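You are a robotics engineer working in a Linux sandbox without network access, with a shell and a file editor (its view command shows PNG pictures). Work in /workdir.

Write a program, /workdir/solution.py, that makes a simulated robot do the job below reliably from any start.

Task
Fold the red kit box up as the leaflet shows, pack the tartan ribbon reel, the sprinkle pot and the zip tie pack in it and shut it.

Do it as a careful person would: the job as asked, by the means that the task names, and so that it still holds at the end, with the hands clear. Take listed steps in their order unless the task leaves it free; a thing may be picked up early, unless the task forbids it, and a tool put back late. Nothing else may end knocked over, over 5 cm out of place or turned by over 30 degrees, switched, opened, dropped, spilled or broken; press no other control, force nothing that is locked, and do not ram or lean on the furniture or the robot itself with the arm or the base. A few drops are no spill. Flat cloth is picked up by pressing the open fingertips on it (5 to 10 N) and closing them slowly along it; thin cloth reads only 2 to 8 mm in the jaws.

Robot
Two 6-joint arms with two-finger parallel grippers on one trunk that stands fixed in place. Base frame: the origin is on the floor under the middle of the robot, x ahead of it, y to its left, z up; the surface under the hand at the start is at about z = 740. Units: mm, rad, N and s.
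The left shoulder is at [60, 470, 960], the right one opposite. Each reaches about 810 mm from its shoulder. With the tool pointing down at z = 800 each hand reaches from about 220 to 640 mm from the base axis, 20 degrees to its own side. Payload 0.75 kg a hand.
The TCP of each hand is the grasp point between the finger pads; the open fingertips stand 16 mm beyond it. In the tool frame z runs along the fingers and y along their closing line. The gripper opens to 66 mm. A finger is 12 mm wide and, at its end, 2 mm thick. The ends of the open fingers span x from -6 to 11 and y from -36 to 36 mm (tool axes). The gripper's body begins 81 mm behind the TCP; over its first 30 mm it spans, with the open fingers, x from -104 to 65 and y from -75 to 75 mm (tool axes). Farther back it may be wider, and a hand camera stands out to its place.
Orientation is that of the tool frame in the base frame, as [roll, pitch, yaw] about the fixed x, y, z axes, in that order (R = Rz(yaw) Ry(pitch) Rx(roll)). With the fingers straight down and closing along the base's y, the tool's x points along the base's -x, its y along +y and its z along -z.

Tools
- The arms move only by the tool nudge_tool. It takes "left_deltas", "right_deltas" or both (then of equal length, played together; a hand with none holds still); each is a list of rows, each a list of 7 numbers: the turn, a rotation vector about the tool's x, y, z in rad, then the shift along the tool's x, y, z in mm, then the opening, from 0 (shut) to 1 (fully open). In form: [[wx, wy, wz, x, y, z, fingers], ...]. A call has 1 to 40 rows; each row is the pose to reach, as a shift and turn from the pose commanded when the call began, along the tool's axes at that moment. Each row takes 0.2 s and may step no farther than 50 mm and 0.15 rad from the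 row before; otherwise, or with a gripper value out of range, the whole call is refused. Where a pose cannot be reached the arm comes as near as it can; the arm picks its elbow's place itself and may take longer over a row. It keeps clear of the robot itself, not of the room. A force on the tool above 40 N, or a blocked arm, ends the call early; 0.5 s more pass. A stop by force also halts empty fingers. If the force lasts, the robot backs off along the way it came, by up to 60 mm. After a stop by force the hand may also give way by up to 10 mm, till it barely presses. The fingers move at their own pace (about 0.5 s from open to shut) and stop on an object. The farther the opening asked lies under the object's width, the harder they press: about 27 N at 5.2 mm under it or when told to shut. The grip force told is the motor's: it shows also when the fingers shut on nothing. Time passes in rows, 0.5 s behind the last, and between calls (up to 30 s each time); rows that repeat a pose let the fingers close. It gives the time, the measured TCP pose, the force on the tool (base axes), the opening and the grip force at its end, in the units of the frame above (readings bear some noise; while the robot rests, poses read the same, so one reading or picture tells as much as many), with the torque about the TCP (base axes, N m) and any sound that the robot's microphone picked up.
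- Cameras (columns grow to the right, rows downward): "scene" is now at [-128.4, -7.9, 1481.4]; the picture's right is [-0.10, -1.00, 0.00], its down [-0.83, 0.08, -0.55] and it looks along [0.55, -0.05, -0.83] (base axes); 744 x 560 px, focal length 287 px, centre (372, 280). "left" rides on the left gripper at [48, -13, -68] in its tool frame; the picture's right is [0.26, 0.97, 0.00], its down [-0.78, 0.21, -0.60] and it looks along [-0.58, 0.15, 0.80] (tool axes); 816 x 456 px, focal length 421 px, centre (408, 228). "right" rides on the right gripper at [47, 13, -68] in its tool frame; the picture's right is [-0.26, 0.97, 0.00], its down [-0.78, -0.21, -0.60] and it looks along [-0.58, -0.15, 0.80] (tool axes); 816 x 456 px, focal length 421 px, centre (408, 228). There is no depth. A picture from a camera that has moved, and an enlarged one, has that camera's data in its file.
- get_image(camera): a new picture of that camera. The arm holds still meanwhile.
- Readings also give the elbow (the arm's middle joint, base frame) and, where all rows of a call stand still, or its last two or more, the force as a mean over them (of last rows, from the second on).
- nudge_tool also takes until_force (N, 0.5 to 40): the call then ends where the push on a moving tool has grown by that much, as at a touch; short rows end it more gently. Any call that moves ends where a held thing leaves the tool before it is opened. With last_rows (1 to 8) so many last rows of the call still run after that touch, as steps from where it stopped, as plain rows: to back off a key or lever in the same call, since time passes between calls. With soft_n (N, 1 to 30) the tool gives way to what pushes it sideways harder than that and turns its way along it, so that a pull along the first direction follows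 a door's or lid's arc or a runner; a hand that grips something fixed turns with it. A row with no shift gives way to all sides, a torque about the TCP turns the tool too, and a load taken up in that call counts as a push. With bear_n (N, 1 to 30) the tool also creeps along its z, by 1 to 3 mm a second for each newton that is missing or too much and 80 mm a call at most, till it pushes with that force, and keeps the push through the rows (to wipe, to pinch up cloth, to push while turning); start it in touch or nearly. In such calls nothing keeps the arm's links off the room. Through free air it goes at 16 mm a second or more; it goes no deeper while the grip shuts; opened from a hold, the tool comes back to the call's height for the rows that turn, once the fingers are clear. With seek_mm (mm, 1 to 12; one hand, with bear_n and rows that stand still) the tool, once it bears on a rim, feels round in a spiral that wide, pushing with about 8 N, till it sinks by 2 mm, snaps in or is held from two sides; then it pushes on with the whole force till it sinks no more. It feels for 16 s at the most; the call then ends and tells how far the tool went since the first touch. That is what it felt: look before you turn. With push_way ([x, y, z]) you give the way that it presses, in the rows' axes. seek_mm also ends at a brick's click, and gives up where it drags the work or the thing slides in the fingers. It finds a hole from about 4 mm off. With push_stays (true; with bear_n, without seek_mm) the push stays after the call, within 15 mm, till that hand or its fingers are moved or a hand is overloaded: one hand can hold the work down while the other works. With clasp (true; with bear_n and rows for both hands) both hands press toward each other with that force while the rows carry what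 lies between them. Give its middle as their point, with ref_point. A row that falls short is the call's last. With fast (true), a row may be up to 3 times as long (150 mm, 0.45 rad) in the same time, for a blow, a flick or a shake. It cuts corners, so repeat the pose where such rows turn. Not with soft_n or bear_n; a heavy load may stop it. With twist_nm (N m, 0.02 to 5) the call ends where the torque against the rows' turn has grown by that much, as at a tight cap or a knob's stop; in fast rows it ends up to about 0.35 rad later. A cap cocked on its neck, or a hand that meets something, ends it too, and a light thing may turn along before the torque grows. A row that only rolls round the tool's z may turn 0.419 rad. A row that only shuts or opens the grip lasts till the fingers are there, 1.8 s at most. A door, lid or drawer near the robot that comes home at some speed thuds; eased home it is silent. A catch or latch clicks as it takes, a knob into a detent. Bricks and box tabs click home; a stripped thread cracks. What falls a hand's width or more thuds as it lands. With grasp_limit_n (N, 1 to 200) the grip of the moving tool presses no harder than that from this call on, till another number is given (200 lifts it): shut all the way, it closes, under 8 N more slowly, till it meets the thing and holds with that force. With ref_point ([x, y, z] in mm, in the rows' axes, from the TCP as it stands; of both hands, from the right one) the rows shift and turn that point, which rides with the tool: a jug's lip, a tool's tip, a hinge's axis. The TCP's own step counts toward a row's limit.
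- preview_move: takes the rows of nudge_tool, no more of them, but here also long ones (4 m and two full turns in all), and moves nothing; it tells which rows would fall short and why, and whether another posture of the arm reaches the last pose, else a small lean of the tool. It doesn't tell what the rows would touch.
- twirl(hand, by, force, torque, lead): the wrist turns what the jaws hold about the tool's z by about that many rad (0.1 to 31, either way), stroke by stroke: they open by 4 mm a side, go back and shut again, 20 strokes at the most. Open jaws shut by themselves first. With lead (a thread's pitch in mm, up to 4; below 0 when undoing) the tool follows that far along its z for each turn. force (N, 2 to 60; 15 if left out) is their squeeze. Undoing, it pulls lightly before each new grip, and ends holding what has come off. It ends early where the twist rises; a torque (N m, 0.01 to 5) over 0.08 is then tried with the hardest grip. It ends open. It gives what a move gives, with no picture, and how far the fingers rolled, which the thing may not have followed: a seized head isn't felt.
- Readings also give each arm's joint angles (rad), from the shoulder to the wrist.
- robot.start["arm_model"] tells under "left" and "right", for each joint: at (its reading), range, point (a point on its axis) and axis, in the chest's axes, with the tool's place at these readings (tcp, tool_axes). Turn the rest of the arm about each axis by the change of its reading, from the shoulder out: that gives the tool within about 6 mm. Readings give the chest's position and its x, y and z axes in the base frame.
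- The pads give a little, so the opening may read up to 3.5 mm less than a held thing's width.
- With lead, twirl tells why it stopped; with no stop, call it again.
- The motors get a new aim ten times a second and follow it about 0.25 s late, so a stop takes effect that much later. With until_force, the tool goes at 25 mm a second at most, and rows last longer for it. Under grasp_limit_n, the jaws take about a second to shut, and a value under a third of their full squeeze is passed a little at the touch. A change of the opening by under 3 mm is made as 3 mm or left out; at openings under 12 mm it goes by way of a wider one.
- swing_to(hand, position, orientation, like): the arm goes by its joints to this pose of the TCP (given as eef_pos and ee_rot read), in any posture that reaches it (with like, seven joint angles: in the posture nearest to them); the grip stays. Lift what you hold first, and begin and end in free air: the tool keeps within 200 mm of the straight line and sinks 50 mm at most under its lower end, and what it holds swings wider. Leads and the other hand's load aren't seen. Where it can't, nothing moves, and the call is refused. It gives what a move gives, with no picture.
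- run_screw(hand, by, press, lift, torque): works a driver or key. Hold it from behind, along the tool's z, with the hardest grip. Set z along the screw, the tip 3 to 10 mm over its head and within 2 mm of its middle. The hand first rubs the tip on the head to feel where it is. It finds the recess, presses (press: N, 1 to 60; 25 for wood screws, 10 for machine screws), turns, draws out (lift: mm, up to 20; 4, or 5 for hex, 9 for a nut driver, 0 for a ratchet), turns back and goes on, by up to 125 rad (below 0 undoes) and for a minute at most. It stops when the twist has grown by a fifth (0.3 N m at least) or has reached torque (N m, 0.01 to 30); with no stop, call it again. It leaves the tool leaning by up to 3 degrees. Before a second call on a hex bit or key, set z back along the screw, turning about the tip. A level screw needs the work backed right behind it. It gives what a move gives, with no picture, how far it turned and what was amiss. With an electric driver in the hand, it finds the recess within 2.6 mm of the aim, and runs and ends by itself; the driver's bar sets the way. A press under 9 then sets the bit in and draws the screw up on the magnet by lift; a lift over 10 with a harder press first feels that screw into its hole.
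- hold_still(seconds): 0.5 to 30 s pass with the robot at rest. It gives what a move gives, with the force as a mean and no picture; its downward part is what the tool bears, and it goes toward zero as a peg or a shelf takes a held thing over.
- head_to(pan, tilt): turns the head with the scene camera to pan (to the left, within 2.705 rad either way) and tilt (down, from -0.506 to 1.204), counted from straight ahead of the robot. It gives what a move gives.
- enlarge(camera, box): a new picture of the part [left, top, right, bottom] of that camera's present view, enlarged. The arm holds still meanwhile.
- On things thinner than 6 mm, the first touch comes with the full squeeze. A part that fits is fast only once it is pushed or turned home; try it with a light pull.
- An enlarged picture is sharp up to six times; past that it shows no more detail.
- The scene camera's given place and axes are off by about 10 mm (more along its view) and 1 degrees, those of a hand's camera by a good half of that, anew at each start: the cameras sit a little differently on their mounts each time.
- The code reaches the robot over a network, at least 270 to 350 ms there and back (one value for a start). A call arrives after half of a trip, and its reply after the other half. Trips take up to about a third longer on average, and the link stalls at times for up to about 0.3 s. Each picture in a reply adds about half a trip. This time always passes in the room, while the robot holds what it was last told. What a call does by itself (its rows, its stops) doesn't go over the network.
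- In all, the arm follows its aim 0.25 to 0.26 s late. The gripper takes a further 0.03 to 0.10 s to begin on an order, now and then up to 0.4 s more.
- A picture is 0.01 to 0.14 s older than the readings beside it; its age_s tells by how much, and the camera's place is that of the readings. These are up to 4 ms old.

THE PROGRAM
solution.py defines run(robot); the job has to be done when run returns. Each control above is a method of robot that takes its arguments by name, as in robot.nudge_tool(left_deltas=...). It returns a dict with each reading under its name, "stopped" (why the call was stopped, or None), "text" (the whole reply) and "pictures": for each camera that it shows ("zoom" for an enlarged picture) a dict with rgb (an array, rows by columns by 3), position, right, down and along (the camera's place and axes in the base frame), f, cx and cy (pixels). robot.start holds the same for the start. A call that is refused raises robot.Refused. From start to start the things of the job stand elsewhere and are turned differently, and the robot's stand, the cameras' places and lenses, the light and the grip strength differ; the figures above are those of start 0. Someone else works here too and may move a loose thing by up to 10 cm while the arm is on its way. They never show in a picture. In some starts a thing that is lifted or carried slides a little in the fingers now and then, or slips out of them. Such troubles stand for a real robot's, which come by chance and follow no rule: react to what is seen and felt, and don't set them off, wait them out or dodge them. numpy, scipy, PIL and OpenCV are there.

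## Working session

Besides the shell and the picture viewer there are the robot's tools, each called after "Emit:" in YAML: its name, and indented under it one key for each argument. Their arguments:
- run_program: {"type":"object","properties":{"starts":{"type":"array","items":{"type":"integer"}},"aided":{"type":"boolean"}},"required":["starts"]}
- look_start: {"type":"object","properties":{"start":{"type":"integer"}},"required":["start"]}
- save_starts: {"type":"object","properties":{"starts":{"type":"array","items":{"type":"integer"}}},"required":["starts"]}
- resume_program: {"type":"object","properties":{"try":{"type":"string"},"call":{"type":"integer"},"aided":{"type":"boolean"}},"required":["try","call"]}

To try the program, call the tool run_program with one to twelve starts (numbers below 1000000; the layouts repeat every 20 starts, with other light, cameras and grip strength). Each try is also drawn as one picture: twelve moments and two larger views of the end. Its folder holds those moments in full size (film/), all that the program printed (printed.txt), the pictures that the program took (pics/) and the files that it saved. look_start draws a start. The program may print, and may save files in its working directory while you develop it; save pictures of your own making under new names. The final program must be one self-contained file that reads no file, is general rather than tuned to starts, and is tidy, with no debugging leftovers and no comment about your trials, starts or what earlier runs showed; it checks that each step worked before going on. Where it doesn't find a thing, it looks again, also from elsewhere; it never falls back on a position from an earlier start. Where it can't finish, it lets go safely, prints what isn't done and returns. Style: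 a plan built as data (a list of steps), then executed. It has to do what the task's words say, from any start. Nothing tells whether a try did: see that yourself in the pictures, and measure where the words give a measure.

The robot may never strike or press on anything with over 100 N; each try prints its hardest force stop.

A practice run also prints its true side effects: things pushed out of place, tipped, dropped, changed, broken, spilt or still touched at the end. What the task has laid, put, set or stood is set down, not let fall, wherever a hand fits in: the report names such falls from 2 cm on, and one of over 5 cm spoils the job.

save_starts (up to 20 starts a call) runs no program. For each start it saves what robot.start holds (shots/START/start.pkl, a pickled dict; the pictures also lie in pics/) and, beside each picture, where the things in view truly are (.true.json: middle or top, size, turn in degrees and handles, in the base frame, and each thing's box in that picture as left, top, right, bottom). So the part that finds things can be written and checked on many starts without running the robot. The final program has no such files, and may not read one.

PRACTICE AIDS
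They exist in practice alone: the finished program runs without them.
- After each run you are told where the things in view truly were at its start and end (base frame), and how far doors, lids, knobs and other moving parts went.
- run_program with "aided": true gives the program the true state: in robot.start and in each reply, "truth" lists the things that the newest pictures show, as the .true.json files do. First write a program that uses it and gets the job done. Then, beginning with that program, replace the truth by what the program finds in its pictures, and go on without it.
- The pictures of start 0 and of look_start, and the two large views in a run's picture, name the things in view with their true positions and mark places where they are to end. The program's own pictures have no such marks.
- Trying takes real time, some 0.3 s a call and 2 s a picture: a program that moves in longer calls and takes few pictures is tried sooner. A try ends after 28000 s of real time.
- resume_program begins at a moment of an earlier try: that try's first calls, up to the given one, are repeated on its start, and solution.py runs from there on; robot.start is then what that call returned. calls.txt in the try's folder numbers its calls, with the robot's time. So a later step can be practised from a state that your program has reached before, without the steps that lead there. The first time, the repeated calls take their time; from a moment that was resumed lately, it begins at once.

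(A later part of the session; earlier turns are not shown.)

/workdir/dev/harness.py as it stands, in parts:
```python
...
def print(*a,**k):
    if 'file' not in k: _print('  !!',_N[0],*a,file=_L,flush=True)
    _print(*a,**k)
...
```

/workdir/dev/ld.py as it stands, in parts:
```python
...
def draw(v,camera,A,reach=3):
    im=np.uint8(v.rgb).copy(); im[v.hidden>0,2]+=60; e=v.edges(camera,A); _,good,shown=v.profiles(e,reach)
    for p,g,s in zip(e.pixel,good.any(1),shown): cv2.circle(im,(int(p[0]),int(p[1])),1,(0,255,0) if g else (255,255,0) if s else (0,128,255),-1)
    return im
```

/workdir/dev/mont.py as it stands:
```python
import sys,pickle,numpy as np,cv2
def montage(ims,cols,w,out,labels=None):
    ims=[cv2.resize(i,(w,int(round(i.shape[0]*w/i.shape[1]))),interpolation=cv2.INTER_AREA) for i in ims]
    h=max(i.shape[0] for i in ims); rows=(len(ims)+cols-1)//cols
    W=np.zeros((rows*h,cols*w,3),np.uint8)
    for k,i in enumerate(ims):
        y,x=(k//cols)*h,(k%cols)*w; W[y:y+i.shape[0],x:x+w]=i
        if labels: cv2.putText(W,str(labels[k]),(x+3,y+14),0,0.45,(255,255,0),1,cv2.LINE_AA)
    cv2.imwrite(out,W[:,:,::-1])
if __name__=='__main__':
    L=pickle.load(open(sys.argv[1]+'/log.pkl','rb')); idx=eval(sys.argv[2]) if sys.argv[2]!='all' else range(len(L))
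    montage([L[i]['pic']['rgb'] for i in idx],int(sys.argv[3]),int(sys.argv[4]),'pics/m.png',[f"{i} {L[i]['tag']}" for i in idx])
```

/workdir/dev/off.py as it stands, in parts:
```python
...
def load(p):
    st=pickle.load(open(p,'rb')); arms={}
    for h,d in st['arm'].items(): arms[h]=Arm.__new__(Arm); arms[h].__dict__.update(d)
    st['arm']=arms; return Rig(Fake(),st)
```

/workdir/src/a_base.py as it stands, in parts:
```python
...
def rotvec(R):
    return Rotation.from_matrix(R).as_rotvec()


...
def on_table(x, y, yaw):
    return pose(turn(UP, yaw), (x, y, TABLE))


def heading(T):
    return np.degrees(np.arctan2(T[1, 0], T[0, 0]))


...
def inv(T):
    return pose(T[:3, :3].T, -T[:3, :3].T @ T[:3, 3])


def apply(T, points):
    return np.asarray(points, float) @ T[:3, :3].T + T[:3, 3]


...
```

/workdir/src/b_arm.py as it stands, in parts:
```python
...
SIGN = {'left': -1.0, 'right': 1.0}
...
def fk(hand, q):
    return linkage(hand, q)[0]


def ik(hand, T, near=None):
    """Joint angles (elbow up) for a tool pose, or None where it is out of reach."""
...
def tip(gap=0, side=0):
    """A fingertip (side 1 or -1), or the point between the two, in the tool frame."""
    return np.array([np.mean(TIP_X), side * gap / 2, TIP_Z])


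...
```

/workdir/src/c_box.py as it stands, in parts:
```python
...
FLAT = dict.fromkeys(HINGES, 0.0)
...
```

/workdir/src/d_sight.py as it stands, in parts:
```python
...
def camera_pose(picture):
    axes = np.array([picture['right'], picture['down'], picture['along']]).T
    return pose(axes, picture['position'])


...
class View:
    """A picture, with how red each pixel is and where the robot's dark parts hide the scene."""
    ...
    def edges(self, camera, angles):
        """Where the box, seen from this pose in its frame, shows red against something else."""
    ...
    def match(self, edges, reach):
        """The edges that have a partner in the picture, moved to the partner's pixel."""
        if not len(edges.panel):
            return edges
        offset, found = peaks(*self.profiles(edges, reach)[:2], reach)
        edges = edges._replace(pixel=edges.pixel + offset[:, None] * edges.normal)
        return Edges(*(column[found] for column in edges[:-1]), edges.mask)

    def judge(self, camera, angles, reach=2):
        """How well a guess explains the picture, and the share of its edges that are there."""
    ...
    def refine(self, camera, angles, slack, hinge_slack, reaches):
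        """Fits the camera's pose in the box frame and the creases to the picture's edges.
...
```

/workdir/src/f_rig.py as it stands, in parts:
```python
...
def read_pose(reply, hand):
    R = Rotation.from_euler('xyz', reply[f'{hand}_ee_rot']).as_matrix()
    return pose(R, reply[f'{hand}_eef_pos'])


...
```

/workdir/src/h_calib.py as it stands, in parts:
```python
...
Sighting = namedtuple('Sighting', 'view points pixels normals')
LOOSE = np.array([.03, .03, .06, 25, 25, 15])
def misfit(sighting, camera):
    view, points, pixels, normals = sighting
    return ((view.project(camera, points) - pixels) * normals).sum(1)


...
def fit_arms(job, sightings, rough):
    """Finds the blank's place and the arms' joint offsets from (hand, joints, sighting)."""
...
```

```bash
cd /workdir; cat dev/flat.py | sed -n 1,61p; cat > dev/c2.py <<'EOF'
exec(open('/workdir/dev/ld.py').read())
ns={}; exec('import numpy as np\nfrom scipy.spatial.transform import Rotation as Rot\n'+''.join(open('/workdir/dev/%s.py'%f).read() for f in('kin','flat','rig','fing','cal')),ns)
old=pickle.load(open(glob.glob('runs/058*/state_front.pkl')[0],'rb')); new=pickle.load(open('runs/064_start14/state_59.pkl','rb'))
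Bt=on_table(374.3,-83.3,180.3)
S=[(s['cam'],{**s['pic'],'rgb':cv2.imdecode(np.frombuffer(s['png'],np.uint8),1)},'new') for s in pickle.load(open('runs/064_start14/shots.pkl','rb')) if s['cam']!='scene']
S+=[(s['cam'],s['pic'],'old') for s in pickle.load(open('runs/011_start14/log.pkl','rb')) if s['cam']!='scene']
for h,p,tag in sorted(S,key=lambda s:s[0]):
    o=old['arm'][h]; n=new['arms'][h]; q=ik(h,camera_pose(p)@inv(n['told_mount'])); v=View(p)
    Cn=inv(new['box'])@fk(h,q+n['offsets'])@n['tool']@n['mount']; Co=inv(Bt)@fk(h,q+o['offs'])@o['tool']@o['mount']
    f=v.refine(Cn,FLAT,2*LOOSE,0,(25,12,6,4)); g=ns['fit_cam'](p,Co)
    tp=lambda C:apply(C@inv(n['mount']),tip())
    print(h[0],tag,'q6 %5.2f'%q[5],'share %.2f'%f.share,'newfit-oldfit',tp(f.camera)-tp(g[0]),'newfit-newcal',tp(f.camera)-tp(Cn),'oldfit-oldcal',tp(g[0])-tp(Co))
EOF
python3 dev/c2.py
```

```text
import cv2
from scipy.optimize import least_squares
HALF=[(0,-207.5),(35,-207.5),(37,-210.5),(69,-210.5),(71,-207.5),(90.3,-207.5),(93,-159.5),(93,-152.6),(97.5,-152.6),None,
 (99.5,-152.6),(99.5,-157.3),(134.5,-157.3),(144.3,-138),(144.3,-98.3),(146.6,-98.3),(146.6,98.3),(144.6,98.3),(144.6,137),(135,156.3),(99.3,156.3),None,
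 (92,158.5),(100,160),(109,166),(117.5,176),(126,189.5),(134.5,206),(134.5,322.5),(92,338.5),(92,346),(86.5,346),(75.5,389),(0,389),None,
 (34.5,-97),(34.5,-92.5),(71,-92.5),(71,-97),(34.5,-97)]
def flat_samples(gap=4.0):
    P=[];N=[]
    for a,b in zip(HALF[:-1],HALF[1:]):
        if a is None or b is None: continue
        a=np.array(a,float);b=np.array(b,float);l=np.linalg.norm(b-a)
        if l<4: continue
        n=max(1,int(l/gap)); t=(np.arange(n)+.5)/n; d=(b-a)/l
        for s in(1,-1):
            P.append((a+t[:,None]*(b-a))*[s,1]); N.append(np.tile([d[1]*s,-d[0]],(n,1)))
    P=np.concatenate(P);N=np.concatenate(N)
    return np.c_[P,np.full(len(P),3.0)],np.c_[N,np.zeros(len(N))]
def cam_pose(p): return pose(np.array([p['right'],p['down'],p['along']]).T,p['position'])
def proj(p,C,X):
    d=(X-C[:3,3])@C[:3,:3]; z=np.maximum(d[...,2],1)
    return np.stack([p['cx']+p['f']*d[...,0]/z,p['cy']+p['f']*d[...,1]/z],-1)
def twist(x): return pose(Rot.from_rotvec(x[:3]).as_matrix(),x[3:6])
def samp(im,uv):
    uv=(uv-0.5).astype(np.float32); return cv2.remap(im,uv[...,0],uv[...,1],cv2.INTER_LINEAR,borderMode=cv2.BORDER_REPLICATE)
def prep(p):
    im=cv2.GaussianBlur(p['rgb'].astype(np.float32),(0,0),0.8)
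    red=im[...,0]-im[...,1]; tot=im.sum(2)
    card=((red>0.18*tot+6)&(im[...,0]>70)).astype(np.uint8)
    dark=cv2.morphologyEx((im.max(2)<62).astype(np.uint8),cv2.MORPH_OPEN,np.ones((9,9),np.uint8))
    dark=cv2.dilate(dark,np.ones((9,9),np.uint8))
    return dict(red=red,card=card,dark=dark)
def match(p,F,C,P,N,reach):
    uv=proj(p,C,P); t=proj(p,C,P+np.cross(N,[0,0,1.])*.5)-uv; n=np.c_[t[:,1],-t[:,0]]; n/=np.linalg.norm(n,axis=1)[:,None]+1e-9
    n*=np.sign(((proj(p,C,P+N*.5)-uv)*n).sum(1))[:,None]
    h,w=F['red'].shape; ok=(uv[:,0]>3)&(uv[:,0]<w-3)&(uv[:,1]>3)&(uv[:,1]<h-3)&((P-C[:3,3])@C[:3,2]>30)
    i=np.nonzero(ok)[0]
    if len(i)==0: return i,uv[i],n[i]
    s=np.arange(-reach-3,reach+3.1,1.0); pts=uv[i,None]+s[None,:,None]*n[i,None]
    v=samp(F['red'],pts); card=samp(F['card'].astype(np.float32),pts); dark=samp(F['dark'].astype(np.float32),pts)
    g=v[:,2:-4]-v[:,4:-2]
    good=(card[:,:-6]>.9)&(card[:,6:]<.1)&(dark[:,3:-3]<.1)&(g>12)&(v[:,6:]<0.45*v[:,:-6])
    good&=(pts[:,3:-3,0]>3)&(pts[:,3:-3,0]<w-3)&(pts[:,3:-3,1]>3)&(pts[:,3:-3,1]<h-3)
    sc=np.where(good,g/(1+(s[3:-3]/reach)**2),0); k=sc.argmax(1); r=np.arange(len(i)); keep=(sc[r,k]>0)&(k>0)&(k<sc.shape[1]-1)
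    k=np.clip(k,1,sc.shape[1]-2); a,b,c=g[r,k-1],g[r,k],g[r,k+1]
    off=s[3:-3][k]+np.clip(0.5*(a-c)/np.minimum(a-2*b+c,-1e-3),-1,1)
    return i[keep],(uv[i]+off[:,None]*n[i])[keep],n[i][keep]
def fit_cam(p,C,reaches=(60,40,25,12,6,4),prior=(0.1,20)):
    F=prep(p); P,N=flat_samples(2.0); x=np.zeros(6); sg=np.array([prior[0]]*3+[prior[1]]*3)
    for reach in reaches:
        i,m,n=match(p,F,C@twist(x),P,N,reach)
        if len(i)<10: return None
        f=lambda x:np.r_[((proj(p,C@twist(x),P[i])-m)*n).sum(1),x/sg*min(reach/4,6)]
        o=least_squares(f,x,loss='cauchy',f_scale=reach/6,x_scale=sg); x=o.x
    cov=np.linalg.inv(o.jac.T@o.jac)
    return C@twist(x),(i,m,n),np.sqrt(np.mean(np.minimum(o.fun[:-6]**2,4))),np.sqrt(np.diag(cov))
def overlay(p,C,M=None):
    im=p['rgb'].copy(); P,N=flat_samples(2.0)
    for u in proj(p,C,P[(P-C[:3,3])@C[:3,2]>30]): cv2.circle(im,(int(u[0]),int(u[1])),1,(0,255,255),-1)
    if M is not None:
        for u in M[1]: cv2.circle(im,(int(u[0]),int(u[1])),1,(0,0,255),-1)
    return im
l new q6 -2.46 share 1.00 newfit-oldfit [-0.19 -0.6   1.23] newfit-newcal [3.29 0.06 0.72] oldfit-oldcal [1.02 1.71 0.32]
l new q6 -0.95 share 0.99 newfit-oldfit [ 0.25  0.82 -0.1 ] newfit-newcal [ 1.53  3.46 -0.72] oldfit-oldcal [-1.36 -0.52 -0.56]
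l new q6 -0.26 share 0.98 newfit-oldfit [ 1.16  0.47 -0.75] newfit-newcal [ 1.88  2.18 -1.15] oldfit-oldcal [-2.06  0.8   1.27]
l new q6  0.41 share 0.88 newfit-oldfit [ 0.59  0.15 -0.53] newfit-newcal [ 0.41  0.84 -0.57] oldfit-oldcal [-2.51 -1.32  0.63]
l new q6  0.81 share 0.75 newfit-oldfit [ 0.43  0.34 -1.06] newfit-newcal [ 0.62 -0.7  -1.26] oldfit-oldcal [-1.59 -1.47  1.21]
l new q6  1.62 share 0.73 newfit-oldfit [2.41 1.52 2.32] newfit-newcal [-0.25  1.64  4.29] oldfit-oldcal [-0.42  1.45  0.8 ]
l new q6  2.11 share 0.65 newfit-oldfit [ 1.57 -7.2  -1.4 ] newfit-newcal [ 0.59 -9.52  0.99] oldfit-oldcal [-0.15  0.39  0.44]
l new q6  2.64 share 1.00 newfit-oldfit [ 1.73  2.03 -5.73] newfit-newcal [ 2.01 -0.73 -0.2 ] oldfit-oldcal [-4.01 -1.9   6.46]
l old q6 -1.04 share 0.98 newfit-oldfit [ 0.18 -0.56 -0.05] newfit-newcal [1.99 2.82 0.19] oldfit-oldcal [-0.64 -0.17  0.23]
l old q6 -0.84 share 0.97 newfit-oldfit [-0.29 -0.19 -0.39] newfit-newcal [ 2.37  3.31 -0.37] oldfit-oldcal [-0.26 -0.78 -0.33]
l old q6 -0.71 share 0.93 newfit-oldfit [ 0.13 -0.31 -0.03] newfit-newcal [1.61 2.13 1.19] oldfit-oldcal [-1.66 -1.13  0.29]
l old q6 -0.34 share 0.95 newfit-oldfit [-0.36  0.84  0.57] newfit-newcal [-0.06  2.84  0.18] oldfit-oldcal [-0.54 -0.14 -0.06]
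l old q6  0.06 share 0.99 newfit-oldfit [-0.26 -0.19 -0.76] newfit-newcal [ 1.76  1.3  -2.38] oldfit-oldcal [-0.47 -0.37  0.12]
l old q6  0.42 share 0.98 newfit-oldfit [ 0.29 -0.02 -0.17] newfit-newcal [-0.3   1.92  2.33] oldfit-oldcal [-1.28 -1.03  0.87]
l old q6  1.03 share 0.89 newfit-oldfit [-0.37 -0.05  0.22] newfit-newcal [ 1.07 -0.47 -1.76] oldfit-oldcal [-0.23 -0.17  0.07]
l old q6  1.51 share 0.91 newfit-oldfit [ 1.35  0.64 -1.33] newfit-newcal [-0.01 -1.49 -1.53] oldfit-oldcal [-1.74  0.06  0.13]
r new q6 -2.72 share 0.75 newfit-oldfit [ 2.86 -6.81 -5.15] newfit-newcal [ 7.62 -9.67 -3.06] oldfit-oldcal [ 0.16 -0.79  0.52]
r new q6 -1.78 share 0.98 newfit-oldfit [ 0.74 -0.2  -0.22] newfit-newcal [ 3.53 -3.88  0.57] oldfit-oldcal [-1.1  -0.85 -0.21]
r new q6 -1.60 share 0.95 newfit-oldfit [-3.38  3.5  -2.58] newfit-newcal [ 3.24 -4.12 -0.14] oldfit-oldcal [ 2.74 -4.8   2.23]
r new q6 -0.40 share 0.75 newfit-oldfit [-1.79  1.19  0.25] newfit-newcal [-0.61  0.14  1.89] oldfit-oldcal [-0.29 -0.59  1.2 ]
r new q6 -0.06 share 0.67 newfit-oldfit [ 2.01 -0.47  0.85] newfit-newcal [ 3.2  -6.33  5.83] oldfit-oldcal [-0.53 -2.27  3.74]
r new q6  0.34 share 1.00 newfit-oldfit [-0.05  0.57 -1.43] newfit-newcal [-0.18 -1.36  0.12] oldfit-oldcal [-1.14 -1.31  1.07]
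r new q6  0.39 share 0.97 newfit-oldfit [ 2.47  1.79 -1.22] newfit-newcal [ 1.42 -0.63 -1.88] oldfit-oldcal [-2.47 -2.4  -0.36]
r new q6  2.02 share 0.92 newfit-oldfit [ 1.18 -0.54  1.3 ] newfit-newcal [5.26 0.22 0.41] oldfit-oldcal [ 0.28  0.69 -0.97]
r old q6 -2.18 share 0.94 newfit-oldfit [0.61 1.38 0.36] newfit-newcal [ 3.5  -4.7   2.28] oldfit-oldcal [-0.56 -3.48  0.23]
r old q6 -1.53 share 0.82 newfit-oldfit [-0.76 -0.17 -0.88] newfit-newcal [ 0.32 -4.48  0.84] oldfit-oldcal [-0.85 -1.86  0.29]
r old q6 -1.20 share 0.98 newfit-oldfit [-0.84  0.65 -0.18] newfit-newcal [-0.61 -3.53  1.06] oldfit-oldcal [-1.82 -1.59 -0.33]
r old q6  0.16 share 0.85 newfit-oldfit [ 0.46 -0.02 -0.48] newfit-newcal [-0.14 -3.43  1.62] oldfit-oldcal [-1.77 -0.65  0.82]
r old q6  1.19 share 0.99 newfit-oldfit [1.92 0.09 2.02] newfit-newcal [ 1.36 -1.69  3.39] oldfit-oldcal [-1.68 -1.27 -0.96]
r old q6  2.18 share 0.65 newfit-oldfit [-0.73  0.02  0.09] newfit-newcal [2.79 0.07 1.05] oldfit-oldcal [ 0.75 -0.42 -0.67]
r old q6  2.25 share 0.98 newfit-oldfit [ 0.39 -0.   -0.38] newfit-newcal [ 1.45 -0.29  1.73] oldfit-oldcal [-1.35 -0.39  0.03]
r old q6  2.41 share 1.00 newfit-oldfit [-1.2   1.    0.64] newfit-newcal [1.67 0.72 1.85] oldfit-oldcal [-0.04 -0.53 -0.34]
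```

```bash
cd /workdir; cat > dev/c3.py <<'EOF'
exec(open('/workdir/dev/ld.py').read())
run=sys.argv[1]; SH=pickle.load(open(run+'/shots.pkl','rb')); new=pickle.load(open(sorted(glob.glob(run+'/state_*.pkl'),key=lambda f:int(f.split('_')[-1][:-4]))[1],'rb'))
def pic(s): return {**s['pic'],'rgb':cv2.imdecode(np.frombuffer(s['png'],np.uint8),1)}
ims=[]
for s in SH:
    h=s['cam']
    if h=='scene': continue
    p=pic(s); n=new['arms'][h]; q=ik(h,camera_pose(p)@inv(n['told_mount'])); q2=ik(h,read_pose(s['reply'],h)); v=View(p)
    Cn=inv(new['box'])@fk(h,q+n['offsets'])@n['tool']@n['mount']
    f=v.refine(Cn,FLAT,2*LOOSE,0,(25,12,6,4)); print(h,np.abs(q-q2).max().round(4),s['box'][:2,3],'%.2f'%f.share,p.get('age_s'))
    ims.append(draw(v,Cn,FLAT))
print(new['box'][:2,3])
montage([cv2.resize(i,None,fx=.6,fy=.6,interpolation=cv2.INTER_AREA) for i in ims],4)
EOF
cat dev/mont.py; python3 dev/c3.py runs/064_start14
```

```text
import sys,pickle,numpy as np,cv2
def montage(ims,cols,w,out,labels=None):
    ims=[cv2.resize(i,(w,int(round(i.shape[0]*w/i.shape[1]))),interpolation=cv2.INTER_AREA) for i in ims]
    h=max(i.shape[0] for i in ims); rows=(len(ims)+cols-1)//cols
    W=np.zeros((rows*h,cols*w,3),np.uint8)
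    for k,i in enumerate(ims):
        y,x=(k//cols)*h,(k%cols)*w; W[y:y+i.shape[0],x:x+w]=i
        if labels: cv2.putText(W,str(labels[k]),(x+3,y+14),0,0.45,(255,255,0),1,cv2.LINE_AA)
    cv2.imwrite(out,W[:,:,::-1])
if __name__=='__main__':
    L=pickle.load(open(sys.argv[1]+'/log.pkl','rb')); idx=eval(sys.argv[2]) if sys.argv[2]!='all' else range(len(L))
    montage([L[i]['pic']['rgb'] for i in idx],int(sys.argv[3]),int(sys.argv[4]),'pics/m.png',[f"{i} {L[i]['tag']}" for i in idx])
right 0.0135 [363.44 -69.87] 0.75 0.033
right 0.0361 [367.89 -84.55] 0.98 0.049
right 0.0105 [364.33 -82.51] 0.95 0.02
right 0.0141 [373.65 -80.35] 0.75 0.045
right 0.0132 [373.65 -80.35] 0.67 0.017
right 0.0096 [373.65 -80.35] 1.00 0.03
right 0.0029 [369.57 -80.82] 0.97 0.043
right 0.0098 [365.61 -77.6 ] 0.92 0.049
left 0.0075 [365.74 -77.71] 1.00 0.025
left 0.0109 [371.79 -82.49] 0.99 0.045
left 0.0062 [370.45 -81.37] 0.98 0.044
left 0.0076 [371.45 -82.17] 0.88 0.035
left 0.002 [371.93 -82.54] 0.75 0.048
left 0.0037 [371.93 -82.54] 0.73 0.025
left 0.0067 [371.93 -82.54] 0.65 0.031
left 0.0134 [371.93 -82.54] 1.00 0.022
[372.04 -82.84]Traceback (most recent call last):
  File "/workdir/dev/c3.py", line 13, in <module>
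    montage([cv2.resize(i,None,fx=.6,fy=.6,interpolation=cv2.INTER_AREA) for i in ims],4)
    ~~~~~~~^^^^^^^^^^^^^^^^^^^^^^^^^^^^^^^^^^^^^^^^^^^^^^^^^^^^^^^^^^^^^^^^^^^^^^^^^^^^^^
TypeError: montage() missing 2 required positional arguments: 'w' and 'out'
```

```bash
cd /workdir; cat > dev/c4.py <<'EOF'
exec(open('/workdir/dev/ld.py').read())
run=sys.argv[1]; SH=pickle.load(open(run+'/shots.pkl','rb'))
for s in SH:
    h=s['cam']
    if h=='scene': continue
    n=s['arms'][h]; q=ik(h,camera_pose(s['pic'])@inv(n['told_mount'])); q2=ik(h,read_pose(s['reply'],h))
    print(h[0],s['n'],s['reply']['t'],'pic-reply',1000*(q-q2),'pic-aim',1000*(q-n['q']))
print(s['pic'].keys(),s['reply'].keys())
EOF
python3 dev/c4.py runs/064_start14; sed -n 1,22p runs/064_start14/calls.txt | cut -c1-200
```

```text
r 8 15.1 pic-reply [ -8.1   -1.45   7.69   5.9   -0.99 -13.5 ] pic-aim [ -8.69  -2.43   8.59   5.66  -1.8  -15.01]
r 11 20.2 pic-reply [ -6.59 -19.34  36.1    0.85 -17.15  -0.34] pic-aim [ -5.57 -19.46  38.64  -0.63 -19.59   0.9 ]
r 14 26.0 pic-reply [-10.55  -7.92   9.13  -0.24  -6.17  -8.61] pic-aim [-12.52 -11.1   11.8   -2.37 -11.28  -7.57]
r 17 34.7 pic-reply [  1.99  -3.85   0.73 -11.32  -0.96  14.14] pic-aim [  1.94 -11.82   4.38 -13.09  -2.96  24.69]
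r 20 41.6 pic-reply [ -4.9   -3.62  13.23 -10.74  -9.15   7.95] pic-aim [-8.08 -1.24 10.34 -3.9  -9.4   2.6 ]
r 23 47.9 pic-reply [-0.05 -6.11  9.57 -0.07 -5.25 -2.33] pic-aim [ 0.19 -0.82 -1.83 -4.49  4.19  1.17]
r 26 52.6 pic-reply [ 0.06 -2.9   2.39 -0.13 -1.9  -0.03] pic-aim [  0.12 -10.38   8.63  -0.98  -2.28  -0.48]
r 29 59.2 pic-reply [-5.55  3.97 -9.84 -0.4   8.08 -3.54] pic-aim [-5.15 -3.05 -9.58  0.88  3.25 -6.5 ]
l 34 78.9 pic-reply [-4.14  2.71 -7.52  1.48  2.18 -6.34] pic-aim [ -4.75   3.96 -11.96   4.27  -0.79 -12.19]
l 37 86.9 pic-reply [ -5.24  -0.43   2.89   7.22   1.77 -10.94] pic-aim [-5.45 -7.46  8.27 -4.12  2.41 -1.13]
l 40 92.2 pic-reply [-2.7  -3.98  6.2   0.72 -1.26 -3.1 ] pic-aim [ -1.57 -10.51  14.43  -0.65  -7.38  -0.7 ]
l 43 97.6 pic-reply [-0.52 -4.79  7.58  1.39 -1.53 -2.51] pic-aim [ 0.92 -2.69 -0.42 -1.31 -2.57  5.35]
l 46 102.7 pic-reply [-0.9  -0.12 -1.97  1.04  0.99 -0.87] pic-aim [ 0.42 -0.7   1.71 -4.56 -1.81  5.57]
l 49 108.8 pic-reply [-0.01  0.89  2.04 -2.09 -3.65  2.  ] pic-aim [ 2.19  1.18  5.08  0.15 -0.93  2.5 ]
l 52 113.7 pic-reply [-0.88  4.06 -6.66  0.07 -0.43 -2.26] pic-aim [ -2.66   4.93 -14.79   2.59   3.74  -4.23]
l 55 119.4 pic-reply [ -2.55   6.01 -13.36  -2.68   8.55   2.34] pic-aim [-3.7   2.02 -3.98 -5.49  3.25  1.62]
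dict_keys(['position', 'right', 'down', 'along', 'f', 'cx', 'cy', 'age_s']) dict_keys(['stopped', 't', 'left_eef_pos', 'left_ee_rot', 'left_wrist_force', 'left_torque', 'left_opening', 'left_grasp_force', 'left_joint angles', 'left_elbow', 'right_eef_pos', 'right_ee_rot', 'right_wrist_force', 'right_torque', 'right_opening', 'right_grasp_force', 'right_joint angles', 'right_elbow', "left joints allow a turn about the tool's z of", 'chest position', 'chest axes', 'head pan, tilt'])
1 1.6 s swing_to
2 4.1 s swing_to
3 4.5 s get_image
4 5.2 s enlarge
5 5.8 s get_image
6 13.7 s nudge_tool
7 15.1 s hold_still
8 15.4 s get_image
9 18.8 s nudge_tool
10 20.2 s hold_still
11 20.6 s get_image
12 24.6 s nudge_tool
13 26.0 s hold_still
14 26.3 s get_image
15 33.2 s nudge_tool
16 34.7 s hold_still
17 35.0 s get_image
18 40.2 s nudge_tool
19 41.6 s hold_still
20 42.0 s get_image
21 46.5 s nudge_tool
22 47.9 s hold_still
```

```bash
cd /workdir; cat > dev/c4.py <<'EOF'
exec(open('/workdir/dev/ld.py').read())
run=sys.argv[1]; SH=pickle.load(open(run+'/shots.pkl','rb'))
for s in SH:
    h=s['cam']
    if h=='scene': continue
    n=s['arms'][h]; D=inv(n['told_mount'])@inv(read_pose(s['reply'],h))@camera_pose(s['pic'])
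    print(h[0],s['n'],D[:3,3],np.degrees(rotvec(D[:3,:3])))
for s in pickle.load(open('runs/011_start14/log.pkl','rb')):
    h=s['cam']
    if h=='scene': continue
    n=SH[-1]['arms'][h]; D=inv(n['told_mount'])@inv(read_pose(s['r'],h))@camera_pose(s['pic'])
    print(h[0],s['n'],D[:3,3],np.degrees(rotvec(D[:3,:3])))
EOF
python3 dev/c4.py runs/064_start14; grep -n "def read_pose" -A3 dev/*.py | head; grep -n "def travel" -A8 dev/tools.py
```

```text
r 8 [ 3.25 -1.83 -2.33] [-0.06 -0.01 -0.02]
r 11 [ 3.35 -3.29 -1.24] [-0.12  0.05  0.01]
r 14 [ 3.37 -3.05 -0.79] [-0.1   0.05 -0.01]
r 17 [ 0.34  0.15 -0.68] [-0.09 -0.03  0.  ]
r 20 [ 0.39 -3.6  -0.9 ] [-0.03 -0.01 -0.05]
r 23 [-0.31 -0.13 -0.82] [-0.1   0.08 -0.02]
r 26 [-0.13 -0.06 -0.67] [-0.11  0.07  0.03]
r 29 [ 3.02  0.61 -0.81] [-0.02  0.03 -0.06]
l 34 [-1.11 -2.2  -0.9 ] [ 0.05 -0.02 -0.04]
l 37 [ 1.42 -0.52 -0.86] [-0.02 -0.09 -0.09]
l 40 [ 1.2  -0.64 -0.95] [ 0.02 -0.07 -0.05]
l 43 [ 0.59 -0.17 -0.98] [ 0.05 -0.02 -0.01]
l 46 [-0.79  0.31 -0.42] [ 0.06 -0.09 -0.05]
l 49 [ 0.03 -0.8   0.46] [-0.04 -0.08 -0.04]
l 52 [-0.91 -0.63  0.08] [ 0.1  -0.08 -0.04]
l 55 [-1.61 -1.23 -0.93] [-0.06 -0.01 -0.07]
r 5 [ 2.05 -2.57 -2.62] [-0.14 -0.03  0.01]
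r 7 [ 0.27 -1.75 -2.54] [-0.05 -0.04 -0.02]
r 9 [ 0.59 -2.26 -2.62] [-0.07 -0.   -0.03]
r 11 [-0.16 -2.63 -1.25] [-0.03 -0.01 -0.08]
r 13 [ 0.32 -1.05  0.99] [-0.05  0.07  0.01]
r 15 [2.76 0.26 0.6 ] [-0.15 -0.03 -0.02]
r 17 [ 1.82 -0.86  1.48] [-0.14  0.03 -0.04]
r 19 [ 2.22 -0.22  0.83] [-0.13  0.01  0.03]
l 22 [ 1.47 -1.22 -0.8 ] [ 0.06 -0.08 -0.07]
l 24 [ 1.27 -0.43 -1.01] [ 0.04  0.01 -0.02]
l 26 [ 0.94 -1.98 -1.17] [-0.02 -0.12 -0.05]
l 28 [ 1.28 -1.87 -0.86] [-0.04 -0.    0.  ]
l 30 [ 0.54  0.27 -0.79] [ 0.01 -0.01 -0.01]
l 32 [ 1.35 -1.03 -0.32] [ 0.05 -0.08  0.03]
l 34 [-1.14  0.16 -0.73] [-0.03 -0.04 -0.06]
l 36 [-0.45 -0.17 -0.11] [-0.03 -0.07 -0.02]
dev/kin.py:21:def read_pose(r,hand): return pose(Rot.from_euler('xyz',r[hand+'_ee_rot']).as_matrix(),r[hand+'_eef_pos'])
dev/kin.py-22-UPPER=np.hypot(60,300); BEND=np.arctan2(60,300)
dev/kin.py-23-def ik(hand,T,near=None):
dev/kin.py-24-    """Joint angles (elbow up) for a tool pose, or None when out of reach."""
9:def travel(g,h,T,z=870,grip=None,hold=0):
10-    a=g.arm[h]; G=a.goal(); P=g.path(h,[raised(G,max(z,G[2,3]))],30); U=raised(T,max(z,T[2,3]))
11-    A=ik(h,P[-1],a.q); Bq=ik(h,U); assert margin(Bq)>0.03,(h,Bq)
12-    n=int(max(np.abs(A-Bq).max()/0.11,np.linalg.norm(U[:3,3]-P[-1][:3,3])/38))+1
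13-    P+=[fk(h,A+(Bq-A)*k/n) for k in range(1,n+1)]+fill(U,T,22,.1)+[T]*hold
14-    g.play({h:P},{} if grip is None else {h:grip})
15-def angles(g):
16-    out={}
17-    for t in g.log[-1]['truth'] or []:
```

```bash
cd /workdir; cat > dev/c5.py <<'EOF'
exec(open('/workdir/dev/ld.py').read())
new=pickle.load(open('runs/064_start14/state_59.pkl','rb'))
S=[(s['cam'],{**s['pic'],'rgb':cv2.imdecode(np.frombuffer(s['png'],np.uint8),1)},s['reply'],'new') for s in pickle.load(open('runs/064_start14/shots.pkl','rb')) if s['cam']!='scene']
S+=[(s['cam'],s['pic'],s['r'],'old') for s in pickle.load(open('runs/011_start14/log.pkl','rb')) if s['cam']!='scene']
class J: pass
job=J(); job.arms={}
for h in SIGN: job.arms[h]=J(); job.arms[h].__dict__.update(new['arms'][h])
D=[]
for h,p,r,tag in S:
    n=new['arms'][h]; qc=ik(h,camera_pose(p)@inv(n['told_mount'])); qr=ik(h,read_pose(r,h)); v=View(p)
    f=v.refine(inv(new['box'])@fk(h,qr+n['offsets'])@n['tool']@n['mount'],FLAT,2*LOOSE,0,(25,12,6,4)); e=v.match(v.edges(f.camera,FLAT),3)
    D.append((h,qr,qc,Sighting(v,e.point,e.pixel,e.normal),tag,f))
for which in(1,2):
  for tags in(('new',),('old',),('new','old')):
    err=fit_arms(job,[(d[0],d[which],d[3]) for d in D if d[4] in tags and d[5].share>.7],on_table(374,-83,180))
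    print('reading' if which==1 else 'camera',tags,'rms %.2f'%err,job.box[:2,3],heading(job.box).round(2)%360)
    for h,a in job.arms.items(): print('    ',h,np.degrees(a.offsets),a.tool[:3,3],np.degrees(rotvec(a.tool[:3,:3])))
    if len(tags)==2:
        for h,qr,qc,s,tag,f in D:
            a=job.arms[h]; C=inv(job.box)@fk(h,(qr,qc)[which-1]+a.offsets)@a.tool@a.mount; print('%s%.1f'%(h[0],np.sqrt(np.mean(misfit(s,C)**2))),end=' ')
        print()
EOF
python3 dev/c5.py
```

```text
reading ('new',) rms 1.22 [372.26 -82.13] 180.24
     left [ 0.58  0.19  0.01 -1.2  -0.32  1.03] [ 1.6  -0.01 -1.14] [ 0.27 -0.06 -0.  ]
     right [-0.49  0.09  0.3   1.38 -0.25 -1.05] [ 2.82 -0.22  0.13] [-0.05 -0.39 -0.  ]
reading ('old',) rms 0.59 [372.4  -83.14] 180.14
     left [ 0.69 -0.09  0.14 -1.41 -0.35  1.25] [ 1.3  -0.27  1.26] [ 0.19 -0.01 -0.  ]
     right [-0.45 -0.12  0.56  1.11 -0.3  -0.77] [ 1.44  0.27 -0.47] [-0.01 -0.05 -0.  ]
reading ('new', 'old') rms 1.13 [372.98 -82.54] 180.15
     left [ 0.61 -0.02  0.11 -1.39 -0.4   1.12] [0.98 0.07 0.61] [ 0.25  0.08 -0.  ]
     right [-0.49 -0.05  0.4   1.14 -0.27 -0.86] [2.12 0.07 0.36] [-0.09 -0.24 -0.  ]
r4.1 r1.6 r1.1 r1.1 r0.9 r0.9 r0.6 r0.6 l0.9 l0.8 l0.9 l1.0 l1.2 l0.3 l5.2 l0.7 r0.9 r0.5 r0.9 r1.0 r0.6 r0.6 r1.0 r0.4 l0.8 l0.9 l0.8 l0.8 l0.8 l0.5 l0.7 l0.5 
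camera ('new',) rms 1.26 [373.3  -83.24] 180.14
     left [ 0.69  0.21 -0.08 -1.28 -0.4   1.07] [ 0.01  0.82 -0.6 ] [ 0.31 -0.02 -0.  ]
     right [-0.4   0.09  0.31  1.33 -0.39 -0.93] [ 2.04 -2.63  0.33] [-0.17 -0.39 -0.  ]
camera ('old',) rms 0.68 [373.93 -83.04] 180.06
     left [ 0.68 -0.11  0.08 -1.34 -0.32  1.13] [-0.32  0.28  1.79] [ 0.09 -0.   -0.  ]
     right [-0.42  0.02  0.24  1.15 -0.23 -0.75] [ 0.85 -1.24 -0.22] [ 0.04 -0.05 -0.  ]
camera ('new', 'old') rms 1.25 [373.96 -82.98] 180.11
     left [ 0.67  0.    0.02 -1.35 -0.38  1.13] [-0.55  0.7   1.07] [ 0.2   0.08 -0.  ]
     right [-0.38 -0.1   0.38  1.14 -0.37 -0.79] [ 1.3  -2.14  0.95] [-0.12 -0.23 -0.  ]
r4.0 r1.9 r1.8 r0.8 r1.2 r0.9 r0.8 r0.7 l1.3 l0.5 l1.3 l0.8 l0.8 l0.4 l5.0 l1.2 r0.8 r0.8 r0.8 r1.2 r1.0 r0.7 r1.0 r0.5 l0.7 l1.1 l0.9 l0.6 l1.0 l0.7 l1.6 l0.4 
```

```bash
cd /workdir; cat >> dev/c5.py <<'EOF'
fit_arms(job,[(d[0],d[1],d[3]) for d in D if d[5].share>.8],on_table(374,-83,180)); ims=[]; L=[]
for h,qr,qc,s,tag,f in D:
    if f.share<.8 :
        a=job.arms[h]; C=inv(job.box)@fk(h,qr+a.offsets)@a.tool@a.mount; ims.append(draw(s.view,C,FLAT)); L.append('%s %s %.2f -> %.2f'%(h,tag,f.share,s.view.judge(C,FLAT)[1]))
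montage(ims,2,700,'pics/m.png',L)
EOF
python3 dev/c5.py | tail -1
```

```text
r4.0 r1.9 r1.8 r0.8 r1.2 r0.9 r0.8 r0.7 l1.3 l0.5 l1.3 l0.8 l0.8 l0.4 l5.0 l1.2 r0.8 r0.8 r0.8 r1.2 r1.0 r0.7 r1.0 r0.5 l0.7 l1.1 l0.9 l0.6 l1.0 l0.7 l1.6 l0.4 
```

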